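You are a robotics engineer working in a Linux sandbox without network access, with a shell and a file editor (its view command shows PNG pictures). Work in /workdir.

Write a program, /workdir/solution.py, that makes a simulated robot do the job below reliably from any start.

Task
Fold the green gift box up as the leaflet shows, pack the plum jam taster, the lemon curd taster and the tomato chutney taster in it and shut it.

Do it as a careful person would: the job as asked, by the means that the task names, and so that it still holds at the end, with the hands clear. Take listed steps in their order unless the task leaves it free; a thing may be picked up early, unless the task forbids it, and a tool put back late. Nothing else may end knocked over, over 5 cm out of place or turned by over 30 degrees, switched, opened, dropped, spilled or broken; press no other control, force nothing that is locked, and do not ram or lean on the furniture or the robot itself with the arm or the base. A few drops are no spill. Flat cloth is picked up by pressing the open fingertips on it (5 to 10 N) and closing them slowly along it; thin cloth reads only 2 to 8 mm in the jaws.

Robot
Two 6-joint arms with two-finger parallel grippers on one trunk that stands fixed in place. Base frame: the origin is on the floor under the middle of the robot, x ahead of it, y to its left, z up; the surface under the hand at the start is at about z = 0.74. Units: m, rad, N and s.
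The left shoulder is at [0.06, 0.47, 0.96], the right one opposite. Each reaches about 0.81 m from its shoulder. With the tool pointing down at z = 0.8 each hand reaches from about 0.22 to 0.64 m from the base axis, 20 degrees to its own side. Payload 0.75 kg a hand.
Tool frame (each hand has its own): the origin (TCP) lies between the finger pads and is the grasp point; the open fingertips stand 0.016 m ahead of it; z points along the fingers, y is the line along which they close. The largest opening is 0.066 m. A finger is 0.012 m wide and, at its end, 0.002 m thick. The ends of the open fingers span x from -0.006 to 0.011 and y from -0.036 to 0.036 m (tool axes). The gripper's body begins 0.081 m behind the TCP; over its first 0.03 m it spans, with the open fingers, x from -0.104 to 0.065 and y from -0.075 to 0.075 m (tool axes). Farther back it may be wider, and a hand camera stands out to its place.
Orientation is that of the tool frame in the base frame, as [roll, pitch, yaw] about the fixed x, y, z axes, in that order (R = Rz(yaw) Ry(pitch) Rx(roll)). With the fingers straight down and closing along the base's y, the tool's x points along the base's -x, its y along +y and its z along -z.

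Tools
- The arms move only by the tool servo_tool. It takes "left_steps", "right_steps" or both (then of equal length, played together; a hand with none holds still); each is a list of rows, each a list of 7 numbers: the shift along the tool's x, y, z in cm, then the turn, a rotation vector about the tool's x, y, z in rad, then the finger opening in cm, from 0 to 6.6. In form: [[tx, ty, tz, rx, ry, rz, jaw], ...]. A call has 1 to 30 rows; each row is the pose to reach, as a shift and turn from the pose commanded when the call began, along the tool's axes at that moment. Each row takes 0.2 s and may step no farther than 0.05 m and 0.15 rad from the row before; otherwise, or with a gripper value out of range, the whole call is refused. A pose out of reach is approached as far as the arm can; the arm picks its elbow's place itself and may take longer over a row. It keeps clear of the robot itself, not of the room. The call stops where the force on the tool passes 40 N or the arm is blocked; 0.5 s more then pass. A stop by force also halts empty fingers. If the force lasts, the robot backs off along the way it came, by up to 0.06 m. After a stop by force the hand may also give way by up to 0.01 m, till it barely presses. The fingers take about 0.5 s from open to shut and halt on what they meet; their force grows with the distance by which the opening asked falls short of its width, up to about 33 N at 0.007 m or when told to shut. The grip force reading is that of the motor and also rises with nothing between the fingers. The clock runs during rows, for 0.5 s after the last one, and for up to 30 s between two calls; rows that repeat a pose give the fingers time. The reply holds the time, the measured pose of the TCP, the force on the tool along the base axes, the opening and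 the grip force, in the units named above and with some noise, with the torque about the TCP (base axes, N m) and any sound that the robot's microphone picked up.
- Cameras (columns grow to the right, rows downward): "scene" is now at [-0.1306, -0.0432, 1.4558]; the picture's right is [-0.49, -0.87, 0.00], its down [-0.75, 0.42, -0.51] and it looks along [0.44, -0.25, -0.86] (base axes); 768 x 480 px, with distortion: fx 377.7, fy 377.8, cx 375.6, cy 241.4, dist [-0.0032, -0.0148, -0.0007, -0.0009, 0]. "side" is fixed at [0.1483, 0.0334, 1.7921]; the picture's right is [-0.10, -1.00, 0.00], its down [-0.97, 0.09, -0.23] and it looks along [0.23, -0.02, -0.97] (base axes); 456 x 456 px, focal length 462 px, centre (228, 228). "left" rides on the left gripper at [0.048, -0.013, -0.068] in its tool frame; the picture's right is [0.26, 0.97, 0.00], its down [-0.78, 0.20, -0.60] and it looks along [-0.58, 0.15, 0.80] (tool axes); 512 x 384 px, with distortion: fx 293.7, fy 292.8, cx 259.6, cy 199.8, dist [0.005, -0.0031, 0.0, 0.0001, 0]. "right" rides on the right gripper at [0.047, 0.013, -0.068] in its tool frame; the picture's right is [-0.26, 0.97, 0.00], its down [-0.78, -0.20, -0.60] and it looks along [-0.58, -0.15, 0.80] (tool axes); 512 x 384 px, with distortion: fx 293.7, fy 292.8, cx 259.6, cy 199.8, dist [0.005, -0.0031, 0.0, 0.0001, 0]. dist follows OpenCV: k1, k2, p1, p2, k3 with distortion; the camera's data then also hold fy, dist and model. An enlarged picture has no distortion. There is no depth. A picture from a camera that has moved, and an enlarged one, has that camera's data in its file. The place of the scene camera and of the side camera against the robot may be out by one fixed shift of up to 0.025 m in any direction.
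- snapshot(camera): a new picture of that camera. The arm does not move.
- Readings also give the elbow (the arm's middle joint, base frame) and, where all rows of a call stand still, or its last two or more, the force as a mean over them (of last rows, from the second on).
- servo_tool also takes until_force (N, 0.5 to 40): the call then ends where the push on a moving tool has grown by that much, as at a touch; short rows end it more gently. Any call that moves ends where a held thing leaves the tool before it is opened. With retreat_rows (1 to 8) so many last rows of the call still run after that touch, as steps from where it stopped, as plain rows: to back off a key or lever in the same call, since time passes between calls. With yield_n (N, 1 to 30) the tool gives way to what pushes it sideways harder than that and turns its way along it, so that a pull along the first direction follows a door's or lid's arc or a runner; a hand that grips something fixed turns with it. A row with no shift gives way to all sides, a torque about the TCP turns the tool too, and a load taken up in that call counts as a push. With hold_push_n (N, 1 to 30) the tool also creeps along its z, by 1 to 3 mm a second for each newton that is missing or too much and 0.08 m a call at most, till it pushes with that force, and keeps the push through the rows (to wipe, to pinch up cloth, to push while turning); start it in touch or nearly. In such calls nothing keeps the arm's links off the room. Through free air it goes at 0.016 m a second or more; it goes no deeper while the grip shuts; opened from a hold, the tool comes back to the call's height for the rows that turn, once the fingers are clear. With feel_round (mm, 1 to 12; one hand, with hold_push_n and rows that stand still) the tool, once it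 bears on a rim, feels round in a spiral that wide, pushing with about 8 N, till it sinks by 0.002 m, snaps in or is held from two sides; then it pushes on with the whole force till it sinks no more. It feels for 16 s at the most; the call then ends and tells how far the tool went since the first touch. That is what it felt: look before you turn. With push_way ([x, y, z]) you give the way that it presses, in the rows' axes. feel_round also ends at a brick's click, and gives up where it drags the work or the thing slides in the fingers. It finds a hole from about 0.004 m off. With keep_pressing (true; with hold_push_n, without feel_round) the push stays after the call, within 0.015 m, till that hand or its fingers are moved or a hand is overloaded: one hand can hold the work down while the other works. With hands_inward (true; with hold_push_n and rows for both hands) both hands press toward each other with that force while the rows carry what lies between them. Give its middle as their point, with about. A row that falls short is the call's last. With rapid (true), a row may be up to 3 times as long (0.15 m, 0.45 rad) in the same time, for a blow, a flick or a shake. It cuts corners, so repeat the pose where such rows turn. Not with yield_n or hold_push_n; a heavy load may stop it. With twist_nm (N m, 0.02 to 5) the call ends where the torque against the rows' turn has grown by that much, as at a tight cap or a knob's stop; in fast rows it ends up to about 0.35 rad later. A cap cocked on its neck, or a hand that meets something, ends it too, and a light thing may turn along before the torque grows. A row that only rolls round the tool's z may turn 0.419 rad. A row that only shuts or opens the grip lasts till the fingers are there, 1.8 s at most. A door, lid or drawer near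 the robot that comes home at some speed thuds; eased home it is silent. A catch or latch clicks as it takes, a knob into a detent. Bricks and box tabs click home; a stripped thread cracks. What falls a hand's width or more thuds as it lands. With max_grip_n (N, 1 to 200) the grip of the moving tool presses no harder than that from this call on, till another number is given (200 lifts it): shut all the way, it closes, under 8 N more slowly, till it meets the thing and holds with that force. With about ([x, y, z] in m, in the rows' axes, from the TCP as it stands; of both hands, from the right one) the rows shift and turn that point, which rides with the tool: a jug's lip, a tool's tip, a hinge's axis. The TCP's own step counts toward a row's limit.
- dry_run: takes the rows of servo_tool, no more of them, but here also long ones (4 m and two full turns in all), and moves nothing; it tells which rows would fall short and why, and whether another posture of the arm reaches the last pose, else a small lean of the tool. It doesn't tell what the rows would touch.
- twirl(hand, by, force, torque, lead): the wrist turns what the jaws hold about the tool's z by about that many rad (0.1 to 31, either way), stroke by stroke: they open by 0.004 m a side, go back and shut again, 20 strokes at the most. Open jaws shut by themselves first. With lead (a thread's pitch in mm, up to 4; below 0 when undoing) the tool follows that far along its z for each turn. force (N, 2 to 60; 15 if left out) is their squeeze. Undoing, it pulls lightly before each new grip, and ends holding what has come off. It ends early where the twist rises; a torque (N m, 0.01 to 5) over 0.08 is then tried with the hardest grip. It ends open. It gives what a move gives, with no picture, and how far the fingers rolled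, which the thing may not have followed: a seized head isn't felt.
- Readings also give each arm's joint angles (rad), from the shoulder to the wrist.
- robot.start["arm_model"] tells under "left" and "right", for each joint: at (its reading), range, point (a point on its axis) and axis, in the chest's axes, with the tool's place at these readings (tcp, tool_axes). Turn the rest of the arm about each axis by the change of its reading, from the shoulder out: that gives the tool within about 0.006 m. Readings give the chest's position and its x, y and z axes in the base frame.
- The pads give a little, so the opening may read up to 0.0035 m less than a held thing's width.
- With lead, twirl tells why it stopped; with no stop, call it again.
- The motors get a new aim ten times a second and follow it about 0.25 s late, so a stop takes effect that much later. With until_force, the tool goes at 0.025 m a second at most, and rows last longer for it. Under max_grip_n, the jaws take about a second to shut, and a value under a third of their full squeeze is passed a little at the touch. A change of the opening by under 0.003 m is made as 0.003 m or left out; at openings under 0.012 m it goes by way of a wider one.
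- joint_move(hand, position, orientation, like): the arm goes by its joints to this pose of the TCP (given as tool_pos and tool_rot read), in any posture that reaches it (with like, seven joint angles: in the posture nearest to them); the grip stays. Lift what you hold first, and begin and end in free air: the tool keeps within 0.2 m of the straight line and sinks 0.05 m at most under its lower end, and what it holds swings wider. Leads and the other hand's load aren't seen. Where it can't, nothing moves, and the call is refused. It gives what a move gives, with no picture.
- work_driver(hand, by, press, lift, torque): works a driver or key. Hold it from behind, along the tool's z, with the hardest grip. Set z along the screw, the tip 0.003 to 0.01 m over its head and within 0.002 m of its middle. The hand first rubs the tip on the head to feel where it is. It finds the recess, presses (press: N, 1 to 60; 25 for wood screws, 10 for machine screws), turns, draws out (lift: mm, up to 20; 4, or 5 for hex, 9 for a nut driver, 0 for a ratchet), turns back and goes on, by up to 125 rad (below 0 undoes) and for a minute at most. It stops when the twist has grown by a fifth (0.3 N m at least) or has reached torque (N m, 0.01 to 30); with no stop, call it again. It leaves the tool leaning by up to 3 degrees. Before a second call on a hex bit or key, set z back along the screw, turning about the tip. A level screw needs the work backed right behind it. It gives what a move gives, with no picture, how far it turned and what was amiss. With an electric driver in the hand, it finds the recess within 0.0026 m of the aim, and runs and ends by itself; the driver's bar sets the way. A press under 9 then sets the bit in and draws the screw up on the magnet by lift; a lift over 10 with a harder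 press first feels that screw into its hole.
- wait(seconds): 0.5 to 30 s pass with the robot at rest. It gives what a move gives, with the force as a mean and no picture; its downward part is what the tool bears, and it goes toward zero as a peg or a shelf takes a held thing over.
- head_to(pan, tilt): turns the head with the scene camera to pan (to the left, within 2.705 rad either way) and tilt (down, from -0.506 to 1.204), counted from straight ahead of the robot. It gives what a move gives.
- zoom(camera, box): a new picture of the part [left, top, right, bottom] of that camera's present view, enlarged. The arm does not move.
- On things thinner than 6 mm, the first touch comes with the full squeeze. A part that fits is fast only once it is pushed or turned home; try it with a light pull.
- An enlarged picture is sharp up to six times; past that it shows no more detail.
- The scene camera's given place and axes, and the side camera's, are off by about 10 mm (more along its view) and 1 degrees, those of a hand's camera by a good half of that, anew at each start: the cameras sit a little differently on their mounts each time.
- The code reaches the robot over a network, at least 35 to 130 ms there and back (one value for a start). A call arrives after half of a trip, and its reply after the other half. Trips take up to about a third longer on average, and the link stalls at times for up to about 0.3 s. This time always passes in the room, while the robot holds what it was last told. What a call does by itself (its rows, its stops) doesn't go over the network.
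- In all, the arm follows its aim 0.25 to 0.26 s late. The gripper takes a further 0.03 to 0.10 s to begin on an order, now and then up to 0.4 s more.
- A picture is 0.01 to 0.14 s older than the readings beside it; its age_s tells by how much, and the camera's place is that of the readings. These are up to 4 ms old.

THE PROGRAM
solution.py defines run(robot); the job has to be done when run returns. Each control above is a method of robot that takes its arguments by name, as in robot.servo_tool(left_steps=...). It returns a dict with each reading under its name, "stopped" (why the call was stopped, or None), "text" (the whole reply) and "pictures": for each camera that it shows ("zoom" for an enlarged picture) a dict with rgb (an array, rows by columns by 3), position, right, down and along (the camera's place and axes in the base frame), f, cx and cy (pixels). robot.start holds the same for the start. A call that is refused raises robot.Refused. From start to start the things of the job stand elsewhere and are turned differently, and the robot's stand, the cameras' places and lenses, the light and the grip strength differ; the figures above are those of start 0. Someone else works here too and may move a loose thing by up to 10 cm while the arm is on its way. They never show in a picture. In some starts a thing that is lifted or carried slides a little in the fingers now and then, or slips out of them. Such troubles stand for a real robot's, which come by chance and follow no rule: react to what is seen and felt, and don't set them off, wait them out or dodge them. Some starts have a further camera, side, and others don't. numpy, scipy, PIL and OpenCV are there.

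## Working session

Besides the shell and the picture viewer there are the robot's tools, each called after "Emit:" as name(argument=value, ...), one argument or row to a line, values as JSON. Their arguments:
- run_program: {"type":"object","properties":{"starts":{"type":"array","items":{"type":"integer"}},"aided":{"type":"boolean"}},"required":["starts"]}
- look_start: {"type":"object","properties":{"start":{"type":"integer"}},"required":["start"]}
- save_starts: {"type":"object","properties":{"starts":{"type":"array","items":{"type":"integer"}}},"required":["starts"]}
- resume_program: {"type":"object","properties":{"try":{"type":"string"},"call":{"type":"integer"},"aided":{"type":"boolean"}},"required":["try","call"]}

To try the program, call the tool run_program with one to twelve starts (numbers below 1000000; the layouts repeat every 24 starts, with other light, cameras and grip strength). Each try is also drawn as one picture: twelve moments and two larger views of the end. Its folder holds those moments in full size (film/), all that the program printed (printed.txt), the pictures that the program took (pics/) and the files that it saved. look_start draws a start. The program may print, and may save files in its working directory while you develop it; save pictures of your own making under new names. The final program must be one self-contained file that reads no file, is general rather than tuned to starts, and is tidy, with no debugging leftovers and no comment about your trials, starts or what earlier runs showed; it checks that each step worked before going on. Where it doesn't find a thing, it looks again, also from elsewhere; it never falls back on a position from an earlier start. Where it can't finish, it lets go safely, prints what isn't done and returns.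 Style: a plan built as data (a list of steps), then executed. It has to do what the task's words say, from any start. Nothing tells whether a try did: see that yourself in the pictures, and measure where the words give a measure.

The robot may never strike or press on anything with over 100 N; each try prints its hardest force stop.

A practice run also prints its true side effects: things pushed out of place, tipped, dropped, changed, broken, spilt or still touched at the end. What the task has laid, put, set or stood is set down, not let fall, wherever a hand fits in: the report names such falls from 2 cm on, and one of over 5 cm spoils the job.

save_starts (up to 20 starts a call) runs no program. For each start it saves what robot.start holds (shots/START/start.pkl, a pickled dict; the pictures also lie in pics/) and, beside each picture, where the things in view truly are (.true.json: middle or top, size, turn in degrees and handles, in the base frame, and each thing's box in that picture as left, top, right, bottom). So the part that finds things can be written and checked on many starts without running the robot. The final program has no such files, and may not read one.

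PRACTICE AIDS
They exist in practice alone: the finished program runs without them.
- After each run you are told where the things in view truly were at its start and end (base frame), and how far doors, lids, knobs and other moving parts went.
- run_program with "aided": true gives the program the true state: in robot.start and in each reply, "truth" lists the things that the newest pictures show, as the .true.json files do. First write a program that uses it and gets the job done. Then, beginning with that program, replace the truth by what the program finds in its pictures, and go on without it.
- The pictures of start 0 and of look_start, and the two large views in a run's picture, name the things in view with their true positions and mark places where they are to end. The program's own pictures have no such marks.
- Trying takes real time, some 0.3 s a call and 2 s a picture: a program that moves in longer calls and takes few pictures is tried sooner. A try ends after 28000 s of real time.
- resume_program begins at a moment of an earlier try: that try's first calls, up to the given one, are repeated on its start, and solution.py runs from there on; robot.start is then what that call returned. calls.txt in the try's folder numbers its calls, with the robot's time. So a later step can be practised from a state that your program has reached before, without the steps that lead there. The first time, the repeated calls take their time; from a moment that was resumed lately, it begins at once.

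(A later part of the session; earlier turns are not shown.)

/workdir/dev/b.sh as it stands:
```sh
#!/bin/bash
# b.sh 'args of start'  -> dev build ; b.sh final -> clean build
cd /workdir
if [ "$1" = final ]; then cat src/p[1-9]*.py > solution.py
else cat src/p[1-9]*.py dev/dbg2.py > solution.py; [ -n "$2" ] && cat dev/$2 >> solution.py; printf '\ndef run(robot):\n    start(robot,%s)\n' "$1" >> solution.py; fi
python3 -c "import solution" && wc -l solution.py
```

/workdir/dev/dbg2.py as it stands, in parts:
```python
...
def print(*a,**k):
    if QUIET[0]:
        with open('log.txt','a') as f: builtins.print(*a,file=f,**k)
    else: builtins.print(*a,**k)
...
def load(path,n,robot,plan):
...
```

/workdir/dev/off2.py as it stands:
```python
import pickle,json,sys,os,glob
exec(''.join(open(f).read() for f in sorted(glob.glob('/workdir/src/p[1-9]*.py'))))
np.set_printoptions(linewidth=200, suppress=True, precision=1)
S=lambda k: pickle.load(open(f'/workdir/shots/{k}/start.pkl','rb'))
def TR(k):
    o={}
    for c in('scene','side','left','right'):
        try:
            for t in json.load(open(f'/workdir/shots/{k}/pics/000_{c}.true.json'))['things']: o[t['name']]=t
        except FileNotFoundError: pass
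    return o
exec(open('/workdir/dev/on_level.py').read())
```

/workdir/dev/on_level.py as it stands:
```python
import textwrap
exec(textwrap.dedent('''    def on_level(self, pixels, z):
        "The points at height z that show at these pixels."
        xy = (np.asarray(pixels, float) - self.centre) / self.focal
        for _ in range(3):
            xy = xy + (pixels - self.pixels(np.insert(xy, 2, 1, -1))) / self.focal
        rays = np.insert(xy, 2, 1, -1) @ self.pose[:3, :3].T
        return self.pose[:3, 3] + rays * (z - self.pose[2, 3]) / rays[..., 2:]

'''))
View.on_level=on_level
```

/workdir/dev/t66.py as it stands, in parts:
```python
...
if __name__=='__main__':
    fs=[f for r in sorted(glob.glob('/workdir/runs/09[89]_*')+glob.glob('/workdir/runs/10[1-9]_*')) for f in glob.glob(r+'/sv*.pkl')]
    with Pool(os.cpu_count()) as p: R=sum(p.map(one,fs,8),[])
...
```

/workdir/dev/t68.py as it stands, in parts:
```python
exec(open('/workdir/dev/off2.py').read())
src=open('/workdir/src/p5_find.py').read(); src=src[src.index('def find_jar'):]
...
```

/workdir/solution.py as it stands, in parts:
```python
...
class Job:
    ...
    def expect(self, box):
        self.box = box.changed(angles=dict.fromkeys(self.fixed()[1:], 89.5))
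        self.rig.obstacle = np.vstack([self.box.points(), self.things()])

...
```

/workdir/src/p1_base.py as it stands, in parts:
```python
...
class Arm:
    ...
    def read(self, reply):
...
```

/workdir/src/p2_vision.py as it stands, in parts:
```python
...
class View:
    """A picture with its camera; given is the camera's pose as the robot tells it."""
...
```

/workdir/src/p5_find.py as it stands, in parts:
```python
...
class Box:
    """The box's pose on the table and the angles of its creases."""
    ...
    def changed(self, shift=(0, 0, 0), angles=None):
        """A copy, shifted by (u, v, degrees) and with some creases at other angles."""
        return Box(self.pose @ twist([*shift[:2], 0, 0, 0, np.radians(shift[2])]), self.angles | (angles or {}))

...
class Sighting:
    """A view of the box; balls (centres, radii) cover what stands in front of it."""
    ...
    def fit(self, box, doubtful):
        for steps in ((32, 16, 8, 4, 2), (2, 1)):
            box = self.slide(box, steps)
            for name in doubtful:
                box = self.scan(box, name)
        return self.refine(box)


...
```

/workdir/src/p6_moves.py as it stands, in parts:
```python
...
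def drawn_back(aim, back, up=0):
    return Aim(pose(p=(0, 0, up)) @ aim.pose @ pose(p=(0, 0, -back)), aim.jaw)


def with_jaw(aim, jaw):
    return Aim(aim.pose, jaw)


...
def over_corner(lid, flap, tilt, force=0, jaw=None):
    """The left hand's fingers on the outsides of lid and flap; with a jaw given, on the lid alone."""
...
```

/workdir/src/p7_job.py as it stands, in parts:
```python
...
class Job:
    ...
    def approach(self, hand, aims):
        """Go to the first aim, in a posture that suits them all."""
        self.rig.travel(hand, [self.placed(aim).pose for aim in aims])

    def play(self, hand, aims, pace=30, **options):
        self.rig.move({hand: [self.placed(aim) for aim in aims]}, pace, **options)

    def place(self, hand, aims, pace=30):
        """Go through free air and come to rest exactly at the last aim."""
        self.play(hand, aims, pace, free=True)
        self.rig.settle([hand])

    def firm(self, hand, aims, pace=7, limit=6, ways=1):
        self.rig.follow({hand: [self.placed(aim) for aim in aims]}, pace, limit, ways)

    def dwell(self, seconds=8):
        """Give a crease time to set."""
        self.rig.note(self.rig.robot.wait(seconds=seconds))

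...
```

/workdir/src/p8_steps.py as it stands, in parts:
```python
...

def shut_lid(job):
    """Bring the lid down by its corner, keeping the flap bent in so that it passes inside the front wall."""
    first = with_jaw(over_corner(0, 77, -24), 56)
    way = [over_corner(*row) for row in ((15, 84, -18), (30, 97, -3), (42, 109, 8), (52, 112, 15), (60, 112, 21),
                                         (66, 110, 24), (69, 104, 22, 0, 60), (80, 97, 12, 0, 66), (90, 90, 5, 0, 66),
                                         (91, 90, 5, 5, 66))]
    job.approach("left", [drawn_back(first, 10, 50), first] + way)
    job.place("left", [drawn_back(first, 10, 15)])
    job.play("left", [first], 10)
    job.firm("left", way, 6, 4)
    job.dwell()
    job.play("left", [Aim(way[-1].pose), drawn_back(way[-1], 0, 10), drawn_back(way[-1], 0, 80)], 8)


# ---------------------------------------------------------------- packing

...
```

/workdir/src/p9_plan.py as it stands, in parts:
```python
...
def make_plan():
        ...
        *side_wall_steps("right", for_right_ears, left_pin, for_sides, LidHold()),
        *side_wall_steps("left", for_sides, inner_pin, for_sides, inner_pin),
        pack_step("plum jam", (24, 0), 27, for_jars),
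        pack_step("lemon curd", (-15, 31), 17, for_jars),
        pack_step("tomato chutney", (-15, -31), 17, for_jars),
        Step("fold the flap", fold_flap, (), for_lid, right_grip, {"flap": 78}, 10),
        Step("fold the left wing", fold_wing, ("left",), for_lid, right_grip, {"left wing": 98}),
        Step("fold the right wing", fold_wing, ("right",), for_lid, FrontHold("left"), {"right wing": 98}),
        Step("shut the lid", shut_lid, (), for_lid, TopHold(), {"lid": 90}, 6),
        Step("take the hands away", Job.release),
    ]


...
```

```bash
cd /workdir && for s in 45 32 43; do echo == $s; n=$(grep "fold the flap" runs/104_start$s/log.txt | head -1 | cut -d' ' -f1 | tr -d '#'); awk -v n=$n '$1>n' runs/104_start$s/trace.txt | grep " [plt]\[" | cut -c1-190 | head -12; done
```

```text
== 45
807 haul:1485 L[32,81,40] m-0.6,-0.5,0.8 p0,0,0 F-1,-3,1 w9 box-1,-3,2,-19 p[32,3,22] t[-9,-31,22]
808 haul:1485 L[55,64,40] m1.1,-0.9,1.1 p0,-0,-1 F1,-3,-0 w9 box-3,-4,1,-39 p[33,5,22] t[-1,-31,22]
818 haul:1485 L[6,88,40] m1.4,-1.0,0.4 p0,0,0 F-0,-0,-0 w9 box0,-1,2,-1 t1 p[33,3,23]t1 l[-15,30,23]t1 t[-2,-32,23]t1
842 fold_flap:1869 L[16,63,162] m-1.4,0.8,-1.0 p2,-3,-0 F-2,2,2 w2 R|F13 m-1,-1,-0 box-1,-0,2,-1 p[34,4,22]
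853 fold_wing:1770 L[5,126,119] m5.4,1.3,1.7 p0,0,0 F4,0,-1 w66 R|F13 m-1,-2,0 box-0,0,2,-1 p[32,3,22] llw=9
873 fold_wing:1770 L[47,58,124] m1.3,-0.5,0.3 p-0,-1,1 F-1,1,1 w9 R|F13 m-1,-2,0 box-1,-1,1,0 l[-15,32,22]
899 fold_wing:1770 L|F15 m1,-1,-0 R[-21,-106,118] m-1.1,0.2,-2.1 p-1,1,0 F1,-2,1 w66 box-0,-1,2,-1 l[-16,30,22]
927 take:1622 R[-5,-91,69] m-1.0,-1.4,-1.2 p0,0,-15 F1,3,14 w0 box0,-0,3,-0 t1 p[32,3,24]t1 l[-16,30,24]t1 t[-2,-32,23]t1
929 shut_lid:1881 L[-25,394,302] m-11.7,-310.2,33.9 p0,0,0 F-3,3,-2 w30 R|F14 m-1,-1,-1 box-0,2,3,0 t1 p[32,3,23]t1 l[-16,30,24]t1 t[-2,-33,23]t1
930 shut_lid:1881 L[-36,83,336] m79.9,-71.1,-108.9 p0,0,0 F-7,5,-2 w30 R|F14 m-1,-2,-1 box-0,1,2,0 t1 p[32,4,23]t1 l[-16,31,23]t1 t[-2,-32,23]t1
933 shut_lid:1884 L[14,10,162] m3.4,1.6,3.1 p0,0,0 F6,-4,1 w43 R|F13 m-1,-1,-1 box-1,1,2,0 p[33,3,22] l=9
942 shut_lid:1884 L[-20,10,107] m-0.1,-0.7,1.7 p1,-0,-4 F2,-2,1 w41 R|F14 m-1,-1,-1 box-1,1,1,0 l[-15,30,22]
== 32
824 haul:1485 L[34,81,40] m0.7,1.1,-0.3 p0,0,0 F-2,-3,-2 w8 box4,-5,2,-19 p[28,0,22] t[-7,-32,22]
826 haul:1489 L[-39,90,107] m0.5,-0.2,0.9 p0,0,0 F2,-2,-2 w30 box5,-2,1,1 t[-6,-32,22]
838 haul:1485 L[6,89,40] m-0.2,2.4,-0.8 p0,0,0 F-3,1,5 w8 box1,0,1,-1 l[-13,31,22]
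865 fold_flap:1871 L[19,63,182] m1.1,0.0,1.2 p0,0,0 F2,0,0 w2 R|F11 m0,-1,0 box2,-2,1,-1 l[-16,31,22] l=1 tf=80
876 fold_wing:1770 L[7,126,121] m1.0,0.9,0.5 p-1,-1,-1 F4,1,-2 w66 R|F11 m-0,-1,0 box2,-2,2,0 t[-7,-33,22] llw=10
878 fold_wing:1770 L[-20,106,119] m-0.8,-0.7,-0.2 p-1,-1,-1 F3,1,-2 w66 R|F11 m0,-1,0 box1,-2,2,0 l[-14,31,22] llw=58
906 take:1607 L[-57,42,52] m1.2,-1.0,0.2 p0,0,-14 F-1,-5,13 w2 box3,-2,1,-1 l[-16,31,22]
940 release:1610 L[-56,87,106] m1.7,0.0,1.0 p0,0,0 F2,-2,-1 w30 box1,-2,1,-0 p[27,-1,22]
947 take:1622 R[-5,-91,69] m-0.8,-3.4,-3.1 p0,0,-15 F1,3,12 w0 box3,-2,3,-0 t1 p[27,-1,23]t1 l[-16,31,23]t1 t[-7,-33,23]t1
949 shut_lid:1881 L[-46,389,302] m9.0,-309.3,36.5 p0,0,0 F-4,4,-2 w30 R|F13 m-1,-3,-3 box2,-2,2,0 t1 p[27,0,23]t1 l[-16,32,23]t1 t[-7,-32,22]t1
980 shut_lid:1884 L[-45,10,85] m7.3,3.1,-0.1 p0,1,-4 F3,-4,0 w60 R|F13 m-1,-3,-3 box3,-2,1,-1 l[-16,30,22] l=65 tf=105
981 shut_lid:1884 L[-45,10,85] m2.8,2.9,0.2 p-2,2,-2 F5,-3,0 w60 R|F13 m-1,-3,-3 box2,-2,1,-1 p[28,-0,22] t[-6,-33,22]
== 43
851 haul:1485 L[31,81,40] m-0.6,-0.4,0.1 p0,0,0 F-0,-2,-4 w9 box-0,-4,2,-17 p[28,-0,22] t[-10,-33,22] fw=90
928 release:1610 R[-56,-87,106] m0.8,0.5,0.2 p0,0,0 F2,3,-3 w30 box-0,-2,1,-0 p[27,1,22]
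945 fold_wing:1770 L|F13 m-0,-0,-0 R[7,-126,121] m3.6,-2.3,0.6 p-1,-0,0 F3,2,-2 w66 box2,-2,2,0 l[-16,31,22]
949 fold_wing:1770 L|F14 m-0,0,-1 R[-20,-106,119] m-0.5,0.2,-1.0 p-1,2,-1 F1,-3,2 w66 box1,-2,2,0 t1 p[27,1,23]t1 l[-15,31,23]t1 t[-10,-32,23]t1 rlw=60
950 fold_wing:1770 L|F13 m-0,0,-1 R[-24,-88,119] m-1.4,1.0,-0.6 p-1,1,0 F-1,-4,2 w66 box1,-2,2,0 t1 p[27,1,23]t1 l[-15,31,23]t1 t[-10,-32,23]t1 rlw=88
955 fold_wing:1770 L|F12 m-0,0,-1 R[-22,-70,119] m-1.2,2.2,0.4 p-1,-1,1 F-1,-1,2 w66 box1,-2,2,0 l[-14,32,22]
970 release:1610 L[-56,87,106] m0.0,-0.5,-1.4 p0,0,0 F2,-1,-2 w30 box1,-1,1,-0 l[-15,30,22] t[-10,-33,22]
```

View /workdir/runs/104_start45/film.png

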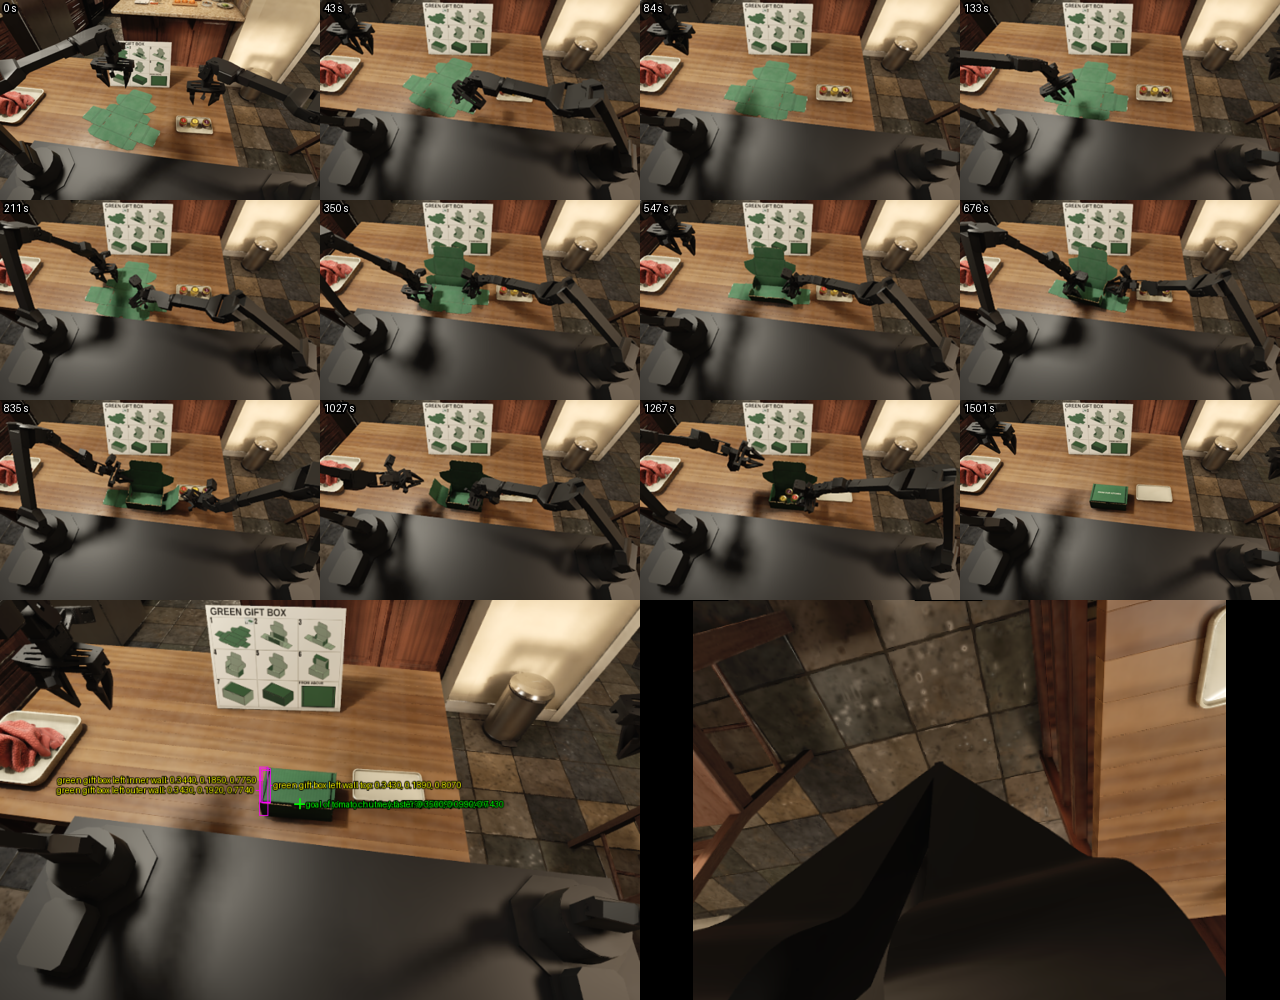

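```bash
cd /workdir && python3 - <<'EOF'
p='src/p8_steps.py'; s=open(p).read()
old=s[s.index('def shut_lid'):s.index('# ---------------------------------------------------------------- packing')]
new='''def shut_lid(job):
    """Bring the lid down by its corner, keeping the flap bent in so that it passes inside the front wall, and press it home."""
    first = with_jaw(over_corner(0, 77, -24), 56)
    way = [over_corner(*row) for row in ((15, 84, -18), (30, 97, -3), (42, 109, 8), (52, 112, 15), (60, 112, 21),
                                         (66, 110, 24), (69, 104, 22, 0, 60), (80, 97, 12, 0, 66), (89, 90, 5, 0, 66))]
    job.approach("left", [drawn_back(first, 10, 50), first] + way)
    job.place("left", [drawn_back(first, 10, 15)])
    job.play("left", [first], 10)
    job.firm("left", way, 6, 4)
    job.play("left", [over_corner(93, 90, 5, force, 66) for force in (4, 8 + 2 * job.attempt)], 2)
    job.dwell()
    job.play("left", [way[-1], drawn_back(way[-1], 0, 10), drawn_back(way[-1], 0, 80)], 8)


'''
s=s.replace(old,new); open(p,'w').write(s)
EOF
cat > dev/t69.py <<'EOF'
exec(open('/workdir/dev/off2.py').read())
def view_of(d):
    v=View.__new__(View); j=dict(rgb=d['rgb'],position=d['pose'][:3,3]/1000,right=d['pose'][:3,0],down=d['pose'][:3,1],along=d['pose'][:3,2],f=np.ravel(d['focal'])[0],cx=d['centre'][0],cy=d['centre'][1])
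    v=View(j); v.focal,v.centre,v.pose=d['focal'],d['centre'],d['pose']; return v
for r in sorted(glob.glob('/workdir/runs/10[1-9]_*')):
    L=open(r+'/log.txt').read()
    m=re.findall(r's(\d+) .* l=(\d+)/(\d+)',L)
    if not m: continue
    d=pickle.load(open(f'{r}/sv{m[-1][0]}.pkl','rb')); sg=Sighting(view_of(d),d['balls']); o=[]
    for a in (90,93):
        b,q=sg.fit(Box(d['guess'][0],d['guess'][1]).changed(angles={'lid':a}),['lid']); o.append(f"{b.angles['lid']:.1f} q{q:.2f}")
    b,q=sg.fit(Box(d['guess'][0],d['guess'][1]).changed(angles={'lid':93,'flap':88}),['lid']); o.append(f"{b.angles['lid']:.1f} q{q:.2f}")
    print(r[14:],m[-1][2],o)
EOF
python3 dev/t69.py; ls pics | head -20
```

```text
101_start1 91 ['98.1 q0.67', '98.1 q0.67', '96.9 q0.66']
101_start10 91 ['96.2 q0.71', '96.2 q0.71', '96.2 q0.70']
101_start16 91 ['96.5 q0.51', '96.5 q0.51', '96.5 q0.63']
101_start3 91 ['96.8 q0.56', '96.8 q0.56', '96.8 q0.71']
101_start9 91 ['97.2 q0.57', '97.2 q0.57', '97.2 q0.57']
102_start11 91 ['94.1 q0.55', '94.1 q0.55', '94.0 q0.69']
102_start12 91 ['94.2 q0.55', '94.2 q0.55', '94.3 q0.71']
102_start13 91 ['94.3 q0.51', '94.3 q0.51', '94.2 q0.61']
102_start14 90 ['94.4 q0.52', '94.4 q0.52', '94.5 q0.52']
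103_start0 91 ['94.6 q0.44', '94.6 q0.44', '94.8 q0.57']
103_start17 91 ['94.3 q0.57', '94.3 q0.57', '94.2 q0.70']
103_start2 91 ['108.0 q0.58', '108.0 q0.58', '94.3 q0.58']
103_start5 91 ['94.6 q0.47', '94.6 q0.47', '94.6 q0.63']
103_start6 90 ['94.4 q0.60', '94.4 q0.60', '94.4 q0.60']
104_start28 91 ['94.5 q0.39', '94.5 q0.39', '94.5 q0.51']
104_start31 91 ['94.2 q0.76', '94.2 q0.76', '94.1 q0.75']
104_start32 90 ['94.5 q0.38', '94.5 q0.38', '94.3 q0.47']
104_start42 91 ['94.8 q0.41', '94.8 q0.41', '94.8 q0.55']
104_start43 91 ['94.2 q0.59', '94.2 q0.59', '94.2 q0.55']
104_start44 91 ['94.3 q0.54', '94.3 q0.54', '94.1 q0.70']
104_start45 85 ['90.0 q0.28', '90.0 q0.28', '90.0 q0.35']
104_start46 91 ['94.1 q0.69', '94.1 q0.69', '94.2 q0.70']
a.png
b.png
blank_raw.png
charts.png
m.png
m0.png
m1.png
m2.png
m3.png
```

```bash
cd /workdir && python3 - <<'EOF'
p='src/p8_steps.py'; s=open(p).read()
s=s.replace('''    job.play("left", [way[-1], drawn_back(way[-1], 0, 10), drawn_back(way[-1], 0, 80)], 8)
''','''    job.play("left", [way[-1], drawn_back(way[-1], 0, 10), drawn_back(way[-1], 0, 80)], 8)
    job.expect(job.box.changed(angles={"flap": 88}))
''')
open(p,'w').write(s)
p='src/p9_plan.py'; s=open(p).read()
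s=s.replace('{"lid": 90}, 6)','{"lid": 94}, 2.5)')
open(p,'w').write(s)
EOF
dev/b.sh final && python3 - <<'EOF'
import ast,re
s=open('/workdir/solution.py').read(); t=ast.parse(s)
names=[]
for n in ast.walk(t):
    if isinstance(n,(ast.FunctionDef,ast.ClassDef)): names.append(n.name)
    if isinstance(n,(ast.Import,ast.ImportFrom)): names+=[(a.asname or a.name) for a in n.names]
for n in t.body:
    if isinstance(n,ast.Assign):
        names+=[x.id for tg in n.targets for x in ast.walk(tg) if isinstance(x,ast.Name)]
attrs={n.attr for n in ast.walk(t) if isinstance(n,ast.Attribute) and isinstance(n.ctx,ast.Store)}
loads={n.attr for n in ast.walk(t) if isinstance(n,ast.Attribute) and isinstance(n.ctx,ast.Load)}
print('unused',[n for n in set(names) if len(re.findall(r'\b'+n+r'\b',s))<2],'attrs',attrs-loads)
print('long',[(i+1,len(l)) for i,l in enumerate(s.split('\n')) if len(l)>128])
EOF
python3 -m pyflakes solution.py 2>&1 | head; sed -n 1,95p src/p1*
```

```text
2129 solution.py
unused ['run', 'yaw_of'] attrs set()
long [(1014, 129), (1295, 133)]
python3.13: No module named pyflakes
import itertools
import re

import cv2
import numpy as np
from scipy.ndimage import map_coordinates
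from scipy.sparse.csgraph import shortest_path
from scipy.spatial import cKDTree
from scipy.spatial.transform import Rotation

inv = np.linalg.inv
norm = np.linalg.norm
HANDS = ("left", "right")
TABLE = 740.0
MOUNT = (177.0, 833.0)  # x and z of the top front edge of the plate that bears the arms
LEAFLET = (560.0, 1080.0)  # x and z of the top front edge of the space that is left to the leaflet


class Failed(Exception):
    """A step could not be done."""


# ---------------------------------------------------------------- geometry (mm)

def sind(a):
    return np.sin(np.radians(a))


def cosd(a):
    return np.cos(np.radians(a))


def unit(v):
    v = np.asarray(v, float)
    return v / norm(v)


def spin(vector):
    """Rotation matrix of a rotation vector."""
    return cv2.Rodrigues(np.asarray(vector, float))[0]


def rotvec(R):
    return Rotation.from_matrix(R).as_rotvec()


def pose(R=np.eye(3), p=(0, 0, 0)):
    T = np.eye(4)
    T[:3, :3], T[:3, 3] = R, p
    return T


def twist(x):
    return pose(spin(x[3:]), x[:3])


def flat_pose(x, y, yaw):
    """Pose on the table; yaw in degrees."""
    return pose(spin([0, 0, np.radians(yaw)]), (x, y, TABLE))


def yaw_of(T):
    return np.degrees(np.arctan2(T[1, 0], T[0, 0]))


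def hinged(point, axis, degrees):
    """The motion that turns about a line."""
    R = spin(np.asarray(axis, float) * np.radians(degrees))
    return pose(R, point - R @ point)


def carry(T, points):
    return np.asarray(points, float) @ T[:3, :3].T + T[:3, 3]


def blend(A, B, t):
    return pose(A[:3, :3] @ spin(t * rotvec(A[:3, :3].T @ B[:3, :3])), (1 - t) * A[:3, 3] + t * B[:3, 3])


def apart(A, B):
    return norm(A[:3, 3] - B[:3, 3]), norm(rotvec(A[:3, :3].T @ B[:3, :3]))


def solve_robust(residual, start, prior, scale, rounds=3):
    """Gauss-Newton with Cauchy weights; prior is the spread of each unknown about zero."""
    x = np.array(start, float)
    for _ in range(rounds):
        r = residual(x)
        J = np.array([(residual(x + e * prior * 1e-3) - r) / 1e-3 for e in np.eye(len(x))]).T
        w = 1 / (1 + (r / scale) ** 2) / scale ** 2
        H = J.T @ (J * w[:, None]) + np.eye(len(x))
        x -= prior * np.linalg.solve(H, J.T @ (w * r) + x / prior)
    return x, prior * np.sqrt(np.diag(inv(H)))
```

```bash
cd /workdir && ls && wc -l src/* solution.py && cat dev/b.sh && grep -n "yaw_of" -r src dev | head -20
```

```text
dev
old
pics
runs
shots
solution.py
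src
start0
   263 src/p1_base.py
   103 src/p2_vision.py
   156 src/p3_box.py
   269 src/p4_rig.py
   252 src/p5_find.py
   158 src/p6_moves.py
   424 src/p7_job.py
   378 src/p8_steps.py
   126 src/p9_plan.py
  2129 solution.py
  4258 total
#!/bin/bash
# b.sh 'args of start'  -> dev build ; b.sh final -> clean build
cd /workdir
if [ "$1" = final ]; then cat src/p[1-9]*.py > solution.py
else cat src/p[1-9]*.py dev/dbg2.py > solution.py; [ -n "$2" ] && cat dev/$2 >> solution.py; printf '\ndef run(robot):\n    start(robot,%s)\n' "$1" >> solution.py; fi
python3 -c "import solution" && wc -l solution.py
src/p1_base.py:62:def yaw_of(T):
dev/dbg.py:32:        print('cal',res,[len(v.rim[0]) for h in HANDS for v in views[h]],(inv(s.B)@B)[:3,3],yaw_of(B)-yaw_of(s.B))
dev/dbg.py:52:        print(out,'| box',np.round(carry(inv(s.B),np.array(b['centre'])*1000)).astype(int),round(yaw_of(T)-yaw_of(s.B)),b['tilt'],truth_angles(s.rig.reply,keys))
dev/dbg.py:101:    if not quiet: print('box',d.B[:2,3],round(yaw_of(d.B),1),'truth',T[:2,3],round(yaw_of(T)),'n',int(np.sum(np.abs(res(x))<1.2)))
dev/dbg.py:116:    d.B=truth_box(d.rig.reply)[0]; print('box',d.B[:2,3],yaw_of(d.B))
dev/dbg.py:175:    print(tag,f"w{a.width:.0f}",np.round(tip_of(inv(d.B)@a.goal,finger)).astype(int),'miss',R@d.rig.miss(hand),'push',np.round(R@a.push).astype(int),'F',round(norm(a.force)),round(norm(d.rig.arms[HANDS[hand=='left']].force)),'box',np.round(carry(inv(d.B),np.array(b['centre'])*1000)).astype(int),round(yaw_of(T)-yaw_of(d.B)),b['tilt'],truth_angles(d.rig.reply,K))
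dev/t43.py:19:    job,extra,T=ld(run); B=job.blanks[-1]; print(run,(inv(T)@B)[:3,3],yaw_of(B)-yaw_of(T))
dev/dbg_old.py:33:        print('cal',res,[len(v.rim[0]) for h in HANDS for v in views[h]],(inv(s.B)@B)[:3,3],yaw_of(B)-yaw_of(s.B))
dev/dbg_old.py:53:        print(out,'| box',np.round(carry(inv(s.B),np.array(b['centre'])*1000)).astype(int),round(yaw_of(T)-yaw_of(s.B)),b['tilt'],truth_angles(s.rig.reply,keys))
dev/dbg_old.py:109:    if not quiet: print('box',d.B[:2,3],round(yaw_of(d.B),1),'truth',T[:2,3],round(yaw_of(T)),'n',int(np.sum(np.abs(res(x))<1.2)))
dev/dbg_old.py:204:    d.B=truth_box(d.rig.reply)[0]; print('box',d.B[:2,3],yaw_of(d.B))
dev/t49.py:18:            st=step.station; job.box=Box(st.choose(job),job.box.angles); d=job.box.pose[:2,3]-st.places[0][:2,3]; t=yaw_of(job.box.pose)-yaw_of(st.places[0]); th=cKDTree(job.things())
dev/dbg2.py:71:            e=(inv(T)@box.pose)[:2,3]; ey=(yaw_of(box.pose)-yaw_of(T)+180)%360-180
dev/dbg2.py:73:            line=f"  s{c.n} {np.round(box.pose[:2,3]).astype(int)} {yaw_of(box.pose):.0f} err{np.round(e).astype(int)}{ey:.0f} q{sup:.2f} "+' '.join(f'{ABBR[k]}={box.angles[k]:.0f}/{a:.0f}' for k,a in bad.items())+(f" tilt{c.truth['green gift box']['tilt']}" if c.truth['green gift box']['tilt']>1 else '')
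dev/dbg2.py:95:    print('  cal',[len(v.rim[0]) for v in views[-1]],*(() if T is None else ((inv(T)@B)[:3,3],round(yaw_of(B)-yaw_of(T),1))))
dev/dbg2.py:99:    T=_choose(st,job); d=T[:2,3]-st.places[0][:2,3]; t=yaw_of(T)-yaw_of(st.places[0])
dev/dbg2.py:132:        b=c.truth['green gift box']; out+=f" box{I(carry(inv(B),np.array(b['centre'])*1000))},{(yaw_of(T)-yaw_of(B)+180)%360-180:.0f}"+(f" t{b['tilt']}" if b['tilt'] else '')
dev/t30.py:12:    print(f[14:17],tag,E[:2,3],round(yaw_of(E),1),n,'tilt',s['tilt'],{''.join(w[0] for w in k.split()):(round(T.angles[k]),round(b.angles[k])) for k in PANELS if k in dd or abs(T.angles[k]-b.angles[k])>2.5},round(time.time()-t,1))
dev/e11.py:13:        print(name,'hand',tip_of(d.rig.arms['left'].pose)-p0,'box',(pos()-b0)[:2,3],yaw_of(pos()),'F',d.rig.arms['left'].force)
dev/t11.py:6:    print(k,None if B is None else (np.round(B[:2,3]-np.array(b['centre'][:2])*1000),round(yaw_of(B)-b['yaw']-90)),round(time.time()-t,2),end=' | ')
```

```bash
cd /workdir && cat src/p1_base.py src/p2_vision.py
```

```text
import itertools
import re

import cv2
import numpy as np
from scipy.ndimage import map_coordinates
from scipy.sparse.csgraph import shortest_path
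from scipy.spatial import cKDTree
from scipy.spatial.transform import Rotation

inv = np.linalg.inv
norm = np.linalg.norm
HANDS = ("left", "right")
TABLE = 740.0
MOUNT = (177.0, 833.0)  # x and z of the top front edge of the plate that bears the arms
LEAFLET = (560.0, 1080.0)  # x and z of the top front edge of the space that is left to the leaflet


class Failed(Exception):
    """A step could not be done."""


# ---------------------------------------------------------------- geometry (mm)

def sind(a):
    return np.sin(np.radians(a))


def cosd(a):
    return np.cos(np.radians(a))


def unit(v):
    v = np.asarray(v, float)
    return v / norm(v)


def spin(vector):
    """Rotation matrix of a rotation vector."""
    return cv2.Rodrigues(np.asarray(vector, float))[0]


def rotvec(R):
    return Rotation.from_matrix(R).as_rotvec()


def pose(R=np.eye(3), p=(0, 0, 0)):
    T = np.eye(4)
    T[:3, :3], T[:3, 3] = R, p
    return T


def twist(x):
    return pose(spin(x[3:]), x[:3])


def flat_pose(x, y, yaw):
    """Pose on the table; yaw in degrees."""
    return pose(spin([0, 0, np.radians(yaw)]), (x, y, TABLE))


def yaw_of(T):
    return np.degrees(np.arctan2(T[1, 0], T[0, 0]))


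def hinged(point, axis, degrees):
    """The motion that turns about a line."""
    R = spin(np.asarray(axis, float) * np.radians(degrees))
    return pose(R, point - R @ point)


def carry(T, points):
    return np.asarray(points, float) @ T[:3, :3].T + T[:3, 3]


def blend(A, B, t):
    return pose(A[:3, :3] @ spin(t * rotvec(A[:3, :3].T @ B[:3, :3])), (1 - t) * A[:3, 3] + t * B[:3, 3])


def apart(A, B):
    return norm(A[:3, 3] - B[:3, 3]), norm(rotvec(A[:3, :3].T @ B[:3, :3]))


def solve_robust(residual, start, prior, scale, rounds=3):
    """Gauss-Newton with Cauchy weights; prior is the spread of each unknown about zero."""
    x = np.array(start, float)
    for _ in range(rounds):
        r = residual(x)
        J = np.array([(residual(x + e * prior * 1e-3) - r) / 1e-3 for e in np.eye(len(x))]).T
        w = 1 / (1 + (r / scale) ** 2) / scale ** 2
        H = J.T @ (J * w[:, None]) + np.eye(len(x))
        x -= prior * np.linalg.solve(H, J.T @ (w * r) + x / prior)
    return x, prior * np.sqrt(np.diag(inv(H)))


# ---------------------------------------------------------------- the arms

TIP = np.array([3.3, 0.0, 16.0])
JOINTS = [0, 1, 3, 4, 5, 6]
PARKED = np.array([-0.1, -0.35, 1.9, 0.0, 1.55, -0.1])
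STIFFNESS = np.array([50.0, 265.0, 227.0, 20.0, 45.0, 10.0])


def hand_balls(T, jaw):
    """Centres and radii of balls that cover a hand."""
    half = jaw / 2
    balls = np.array([(x, side * y, z, r) for side in (1, -1) for x, y, z, r in (
        (3, half + 2, 10, 7), (0, half + 8, -18, 15), (0, half + 16, -55, 26), (0, 60, -78, 18))] + [
        (0, 0, -100, 42), (-83, 0, -98, 30), (52, 0, -80, 26), (0, 0, -160, 45)])
    return carry(T, balls[:, :3]), balls[:, 3]


def from_mount(points):
    """Distance of points from the plate that bears the arms."""
    ahead, above = points[..., 0] - MOUNT[0], points[..., 2] - MOUNT[1]
    return np.where((ahead > 0) & (above > 0), np.hypot(ahead, above), np.maximum(ahead, above))


class Arm:
    """Kinematics of one arm, with its calibration and a model of its soft, sticky joints."""

    def __init__(self, name, start):
        model = start["arm_model"][name]
        chest = np.array(start["chest position"])
        self.name = name
        self.zero = np.array(model["at"])[JOINTS]
        self.limits = np.array(model["range"])[JOINTS]
        self.points = 1000 * (np.array(model["point"])[JOINTS] + chest)
        self.axes = np.array([unit(a) for a in np.array(model["axis"])[JOINTS]])
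        self.home = pose(spin(rotvec(np.array(model["tool_axes"]).T)), 1000 * (model["tcp"] + chest))
        self.offset = np.zeros(6)
        self.droop = np.zeros(6)
        self.stand = self.mount = np.eye(4)
        self.learnt = np.zeros((2, 6))
        self.read(start)
        self.jaw, self.commanded = self.width, self.read_pose
        self.resume()

    def chain(self, q):
        T, axes, points = np.eye(4), [], []
        for axis, point, angle in zip(self.axes, self.points, q - self.zero):
            axes.append(T[:3, :3] @ axis)
            points.append(T[:3, :3] @ point + T[:3, 3])
            R = spin(axis * angle)
            T = T @ pose(R, point - R @ point)
        return T @ self.home, np.array(axes), np.array(points)

    def weight(self, q):
        """Torque of the arm's own weight on each joint (N m)."""
        T, axes, p = self.chain(q)
        centres = np.array([p[0], 0.3 * p[1] + 0.7 * p[2], (p[2] + p[3]) / 2, (p[3] + p[4]) / 2,
                            (p[4] + p[5]) / 2, carry(T, (-14, 0, -100))])
        force = 9.81e-3 * np.array([0, 0.79, 0.32, 0.41, 0.115, 0.7])
        lever = np.cumsum((centres * force[:, None])[::-1], 0)[::-1] - p * np.cumsum(force[::-1])[::-1, None]
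        return lever[:, 0] * axes[:, 1] - lever[:, 1] * axes[:, 0]

    def balls(self, q):
        """Centres and radii of balls that cover the hand and the forearm."""
        T, _, points = self.chain(q + self.offset)
        centres, radii = hand_balls(T, self.width)
        return np.vstack([centres, np.linspace(points[4], points[2], 6)]), np.r_[radii, np.full(6, 40)]

    def inverse(self, T, q):
        """Joint angles near q that give the nominal pose T, or None."""
        q = np.array(q, float)
        for _ in range(60):
            F, axes, points = self.chain(q)
            error = np.r_[(T[:3, 3] - F[:3, 3]) / 300, rotvec(T[:3, :3] @ F[:3, :3].T)]
            if np.abs(error).max() < 2e-5:
                return q
            J = np.vstack([np.cross(axes, F[:3, 3] - points).T / 300, axes.T])
            step = np.linalg.solve(J.T @ J + 1e-5 * np.eye(6), J.T @ error)
            q += step * min(1, 0.3 / np.abs(step).max())
        return None

    def bend(self, q):
        return self.offset + self.droop * self.weight(q)

    def true_pose(self, q):
        return self.stand @ self.chain(q + self.bend(q))[0]

    def reach(self, T, near):
        """Joint readings at which the tool truly is at T, or None."""
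        q = self.inverse(inv(self.stand) @ T, near + self.offset)
        if q is None:
            return None
        q = q - self.bend(q - self.offset)
        inside = np.all(q > self.limits[:, 0] + 0.02) and np.all(q < self.limits[:, 1] - 0.02)
        return q if inside else None

    def postures(self, T):
        """Both sets of joint angles, wrist flipped or not, that give the pose T."""
        wrist = carry(T, (0, 0, -200)) - self.points[0]
        for roll, turn in itertools.product((0.0, -1.2, 1.2), (0.0, -2.0, 2.0)):
            seed = np.array([self.zero[0], 0.4, 1.0, roll, 1.0, turn])
            now = self.chain(seed)[2][4] - self.points[0]
            seed[0] += np.arctan2(wrist[1], wrist[0]) - np.arctan2(now[1], now[0])
            q = self.inverse(T, seed)
            if q is not None and 0 < q[2] < np.pi:
                flipped = q * (1, 1, 1, 1, -1, 1) + (0, 0, 0, np.pi, 0, np.pi)
                return [(angles + np.pi) % (2 * np.pi) - np.pi for angles in (q, flipped)]
        return []

    def posture(self, path):
        """Joint readings at the path's first pose from which all of it is easiest, or None."""
        best = (-np.inf, None)
        for q in self.postures(path[0]):
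            track = [self.reach(path[0], q)]
            for A, B in zip(path, path[1:]):
                for t in np.linspace(0, 1, 2 + int(apart(A, B)[1] / 0.08))[1:]:
                    track.append(None if track[-1] is None else self.reach(blend(A, B, t), track[-1]))
            if track[-1] is not None:
                room = min((track - self.limits[:, 0]).min(), (self.limits[:, 1] - track).min(), 0.3)
                score = room - 0.01 * np.abs(track[0] - self.q).sum()
                best = max(best, (score, track[0]), key=lambda option: option[0])
        return best[1]

    def read(self, reply):
        key = self.name + "_"
        self.read_pose = pose(Rotation.from_euler("xyz", reply[key + "tool_rot"]).as_matrix(),
                              1000 * np.array(reply[key + "tool_pos"]))
        self.q = np.array(reply[key + "joint angles"])[JOINTS]
        F, axes, points = self.chain(self.q)
        J = np.vstack([np.cross(axes, F[:3, 3] - points).T / 0.3, axes.T / 1e-3, np.eye(6) / 5e-4])
        error = np.r_[(self.read_pose[:3, 3] - F[:3, 3]) / 0.3,
                      rotvec(self.read_pose[:3, :3] @ F[:3, :3].T) / 1e-3, np.zeros(6)]
        self.q = self.q + np.linalg.lstsq(J, error, rcond=None)[0]
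        self.pose = self.true_pose(self.q)
        self.width = 1000 * reply[key + "width"]
        self.force = np.array(reply.get(key + "mean force", reply[key + "force"]))

    def resume(self):
        """Take the present place as the one that is wanted."""
        self.want, self.goal = self.q.copy(), self.pose
        self.slip, self.push = np.zeros(6), np.zeros(3)

    def lead(self, q, slip, push):
        """How far the joints' aims must lie beyond q to get there and to press with push (N)."""
        T, axes, points = self.chain(q)
        pressing = np.cross(axes, carry(T, TIP) - points) @ push / 1000
        weight = self.weight(q)
        sag = -np.array([0, 2.7, 3.1, 8, 8, 0]) * 1e-3 * weight
        load = np.abs(weight - pressing)
        friction = 1e-3 * (np.array([4.5, 1.0, 1.0, 3.0, 2.0, 4.5]) + np.array([1.5, 1.6, 2.3, 3, 3, 0]) * load)
        learnt = self.learnt[0] * (1 - slip) / 2 + self.learnt[1] * (1 + slip) / 2
        return sag + friction * slip + learnt + pressing / STIFFNESS

    def unloaded(self):
        """The aim with which the arm stays where it is and presses on nothing."""
        return self.chain(self.q + self.lead(self.q, 0, np.zeros(3)))[0]

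    def stiffness(self):
        """Force on the fingertips for each mm that they give way."""
        T, axes, points = self.chain(self.q)
        levers = np.cross(axes, carry(T, TIP) - points)
        return 1000 * inv(levers.T @ (levers / STIFFNESS[:, None]))

    def learn(self, before):
        """Refine the friction model from a move through free air."""
        moved = (np.abs(self.slip) > 0.95) & ((self.q - before) * self.slip > -1e-3)
        for j in np.flatnonzero(moved):
            side = int(self.slip[j] > 0)
            self.learnt[side, j] = np.clip(self.learnt[side, j] + 0.7 * (self.want[j] - self.q[j]), -0.012, 0.012)


# ---------------------------------------------------------------- pictures

class View:
    """A picture with its camera; given is the camera's pose as the robot tells it."""

    def __init__(self, picture):
        self.rgb, self.hand = picture["rgb"], None
        axes = np.c_[picture["right"], picture["down"], picture["along"]]
        self.given = pose(spin(rotvec(axes)), 1000 * np.array(picture["position"]))
        self.pose = self.given
        self.focal = np.array([picture["f"], picture.get("fy", picture["f"])])
        self.centre = np.array([picture["cx"], picture["cy"]])
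        self.dist = picture.get("dist")
        self.smooth = smooth = cv2.GaussianBlur(self.rgb.astype(np.float32), (0, 0), 0.8)
        self.green = (smooth[..., 1] - smooth[..., 0]) / (smooth.sum(-1) + 40)
        self.bright = smooth.max(-1)

    def pixels(self, points):
        """Where points, given in the camera's axes, show."""
        xy = points[..., :2] / np.maximum(points[..., 2:], 1.0)
        if self.dist is not None:
            k1, k2, p1, p2, _ = self.dist
            x, y = xy[..., 0], xy[..., 1]
            r2 = np.minimum(x * x + y * y, 2)
            gain = 1 + k1 * r2 + k2 * r2 * r2
            xy = np.stack([x * gain + 2 * p1 * x * y + p2 * (r2 + 2 * x * x),
                           y * gain + p1 * (r2 + 2 * y * y) + 2 * p2 * x * y], -1)
        return self.centre + self.focal * xy

    def project(self, points):
        return self.pixels(carry(inv(self.pose), points))

    def normals(self, points, along, outward):
        """Pixels of edge points (camera axes) and the edges' outward normals in the picture."""
        at = self.pixels(points)
        tangent = self.pixels(points + 0.1 * along) - at
        normal = np.c_[tangent[:, 1], -tangent[:, 0]] / (norm(tangent, axis=1)[:, None] + 1e-9)
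        side = np.sum(normal * (self.pixels(points + 0.1 * outward) - at), 1)
        return at, normal * np.where(side < 0, -1, 1)[:, None]


def find_edges(channel, at, normal, reach, rate):
    """Search along each normal for the step that rate() likes best; gives its pixel and its score."""
    steps = np.arange(-reach - 3, reach + 3.1, 0.5)
    line = at[:, None] + steps[None, :, None] * normal[:, None]
    profile = map_coordinates(channel, [line[..., 1], line[..., 0]], order=1, cval=np.nan)
    inside, outside = profile[:, :-12], profile[:, 12:]
    score = np.nan_to_num(rate(inside, outside, profile[:, 8:-4] - profile[:, 4:-8]))
    score = score * np.exp(-0.5 * (steps[6:-6] / reach) ** 2)
    rows, best = np.arange(len(at)), score.argmax(1)
    window = profile[rows[:, None], best[:, None] + np.arange(13)]
    share = (window - window[:, -1:]) / (window[:, :1] - window[:, -1:] + 1e-9)
    shift = np.nan_to_num(steps[best] - 0.25 + 0.5 * np.clip(share, 0, 1).sum(1))
    return at + shift[:, None] * normal, score[rows, best]


def card_to_wood(inside, outside, step):
    return -step / 0.02 * ((inside > 0.03) & (outside < -0.045))


def finger_to_light(inside, outside, step):
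    return step / (inside + outside + 10) / 0.08 * ((inside < 60) & (outside > 1.5 * inside + 15))


def finger_edges(width):
    """Points on the fingertips' outline as a hand's camera sees it, with directions along and outward."""
    points, along, outward = [], [], []
    for side in (1, -1):
        outer = np.array([8.15, side * (width / 2 + 2.15), 16])
        inner = np.array([8.15, side * width / 2, 16])
        back = np.array([-1.6, side * width / 2, 16])
        for a, b, out, n in ((outer, outer + 34 * np.array([0.21, side * 0.42, -1]), (1, 0, 0.3), 14),
                             (inner, back, (0, -side, 0.3), 8),
                             (back, back + 34 * np.array([-0.35, side * 0.09, -1]), (-1, -side, 0), 14)):
            for t in np.linspace(0.12, 0.88, n):
                points.append(a + t * (b - a))
                along.append(unit(b - a))
                outward.append(out)
    return np.array(points), np.array(along), np.array(outward, float)


def fit_mount(views):
    """The true pose of a hand's camera in its tool frame, from the outline of its own fingers."""
    nominal = inv(inv(views[0].read_pose) @ views[0].given)
    models = [finger_edges(view.width) for view in views]
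    prior, x = np.array([3.5, 3.5, 7, 0.007, 0.007, 0.007]), np.zeros(6)
    for reach in (45, 30, 20, 10, 6, 4, 3):
        M, seen = twist(x) @ nominal, []
        for view, (points, along, outward) in zip(views, models):
            at, normal = view.normals(carry(M, points), along @ M[:3, :3].T, outward @ M[:3, :3].T)
            found, score = find_edges(view.bright, at, normal, reach, finger_to_light)
            seen.append((view, points[score > 1], found[score > 1], normal[score > 1]))

        def residual(x):
            M = twist(x) @ nominal
            return np.concatenate([np.sum((v.pixels(carry(M, p)) - f) * n, 1) for v, p, f, n in seen])

        x, _ = solve_robust(residual, x, prior, max(0.7, reach / 4), 2)
    if np.sum(np.abs(residual(x)) < 0.7) < 30 * len(views):
        raise Failed("the fingers do not show clearly in the hand's camera")
    return inv(twist(x) @ nominal)
```

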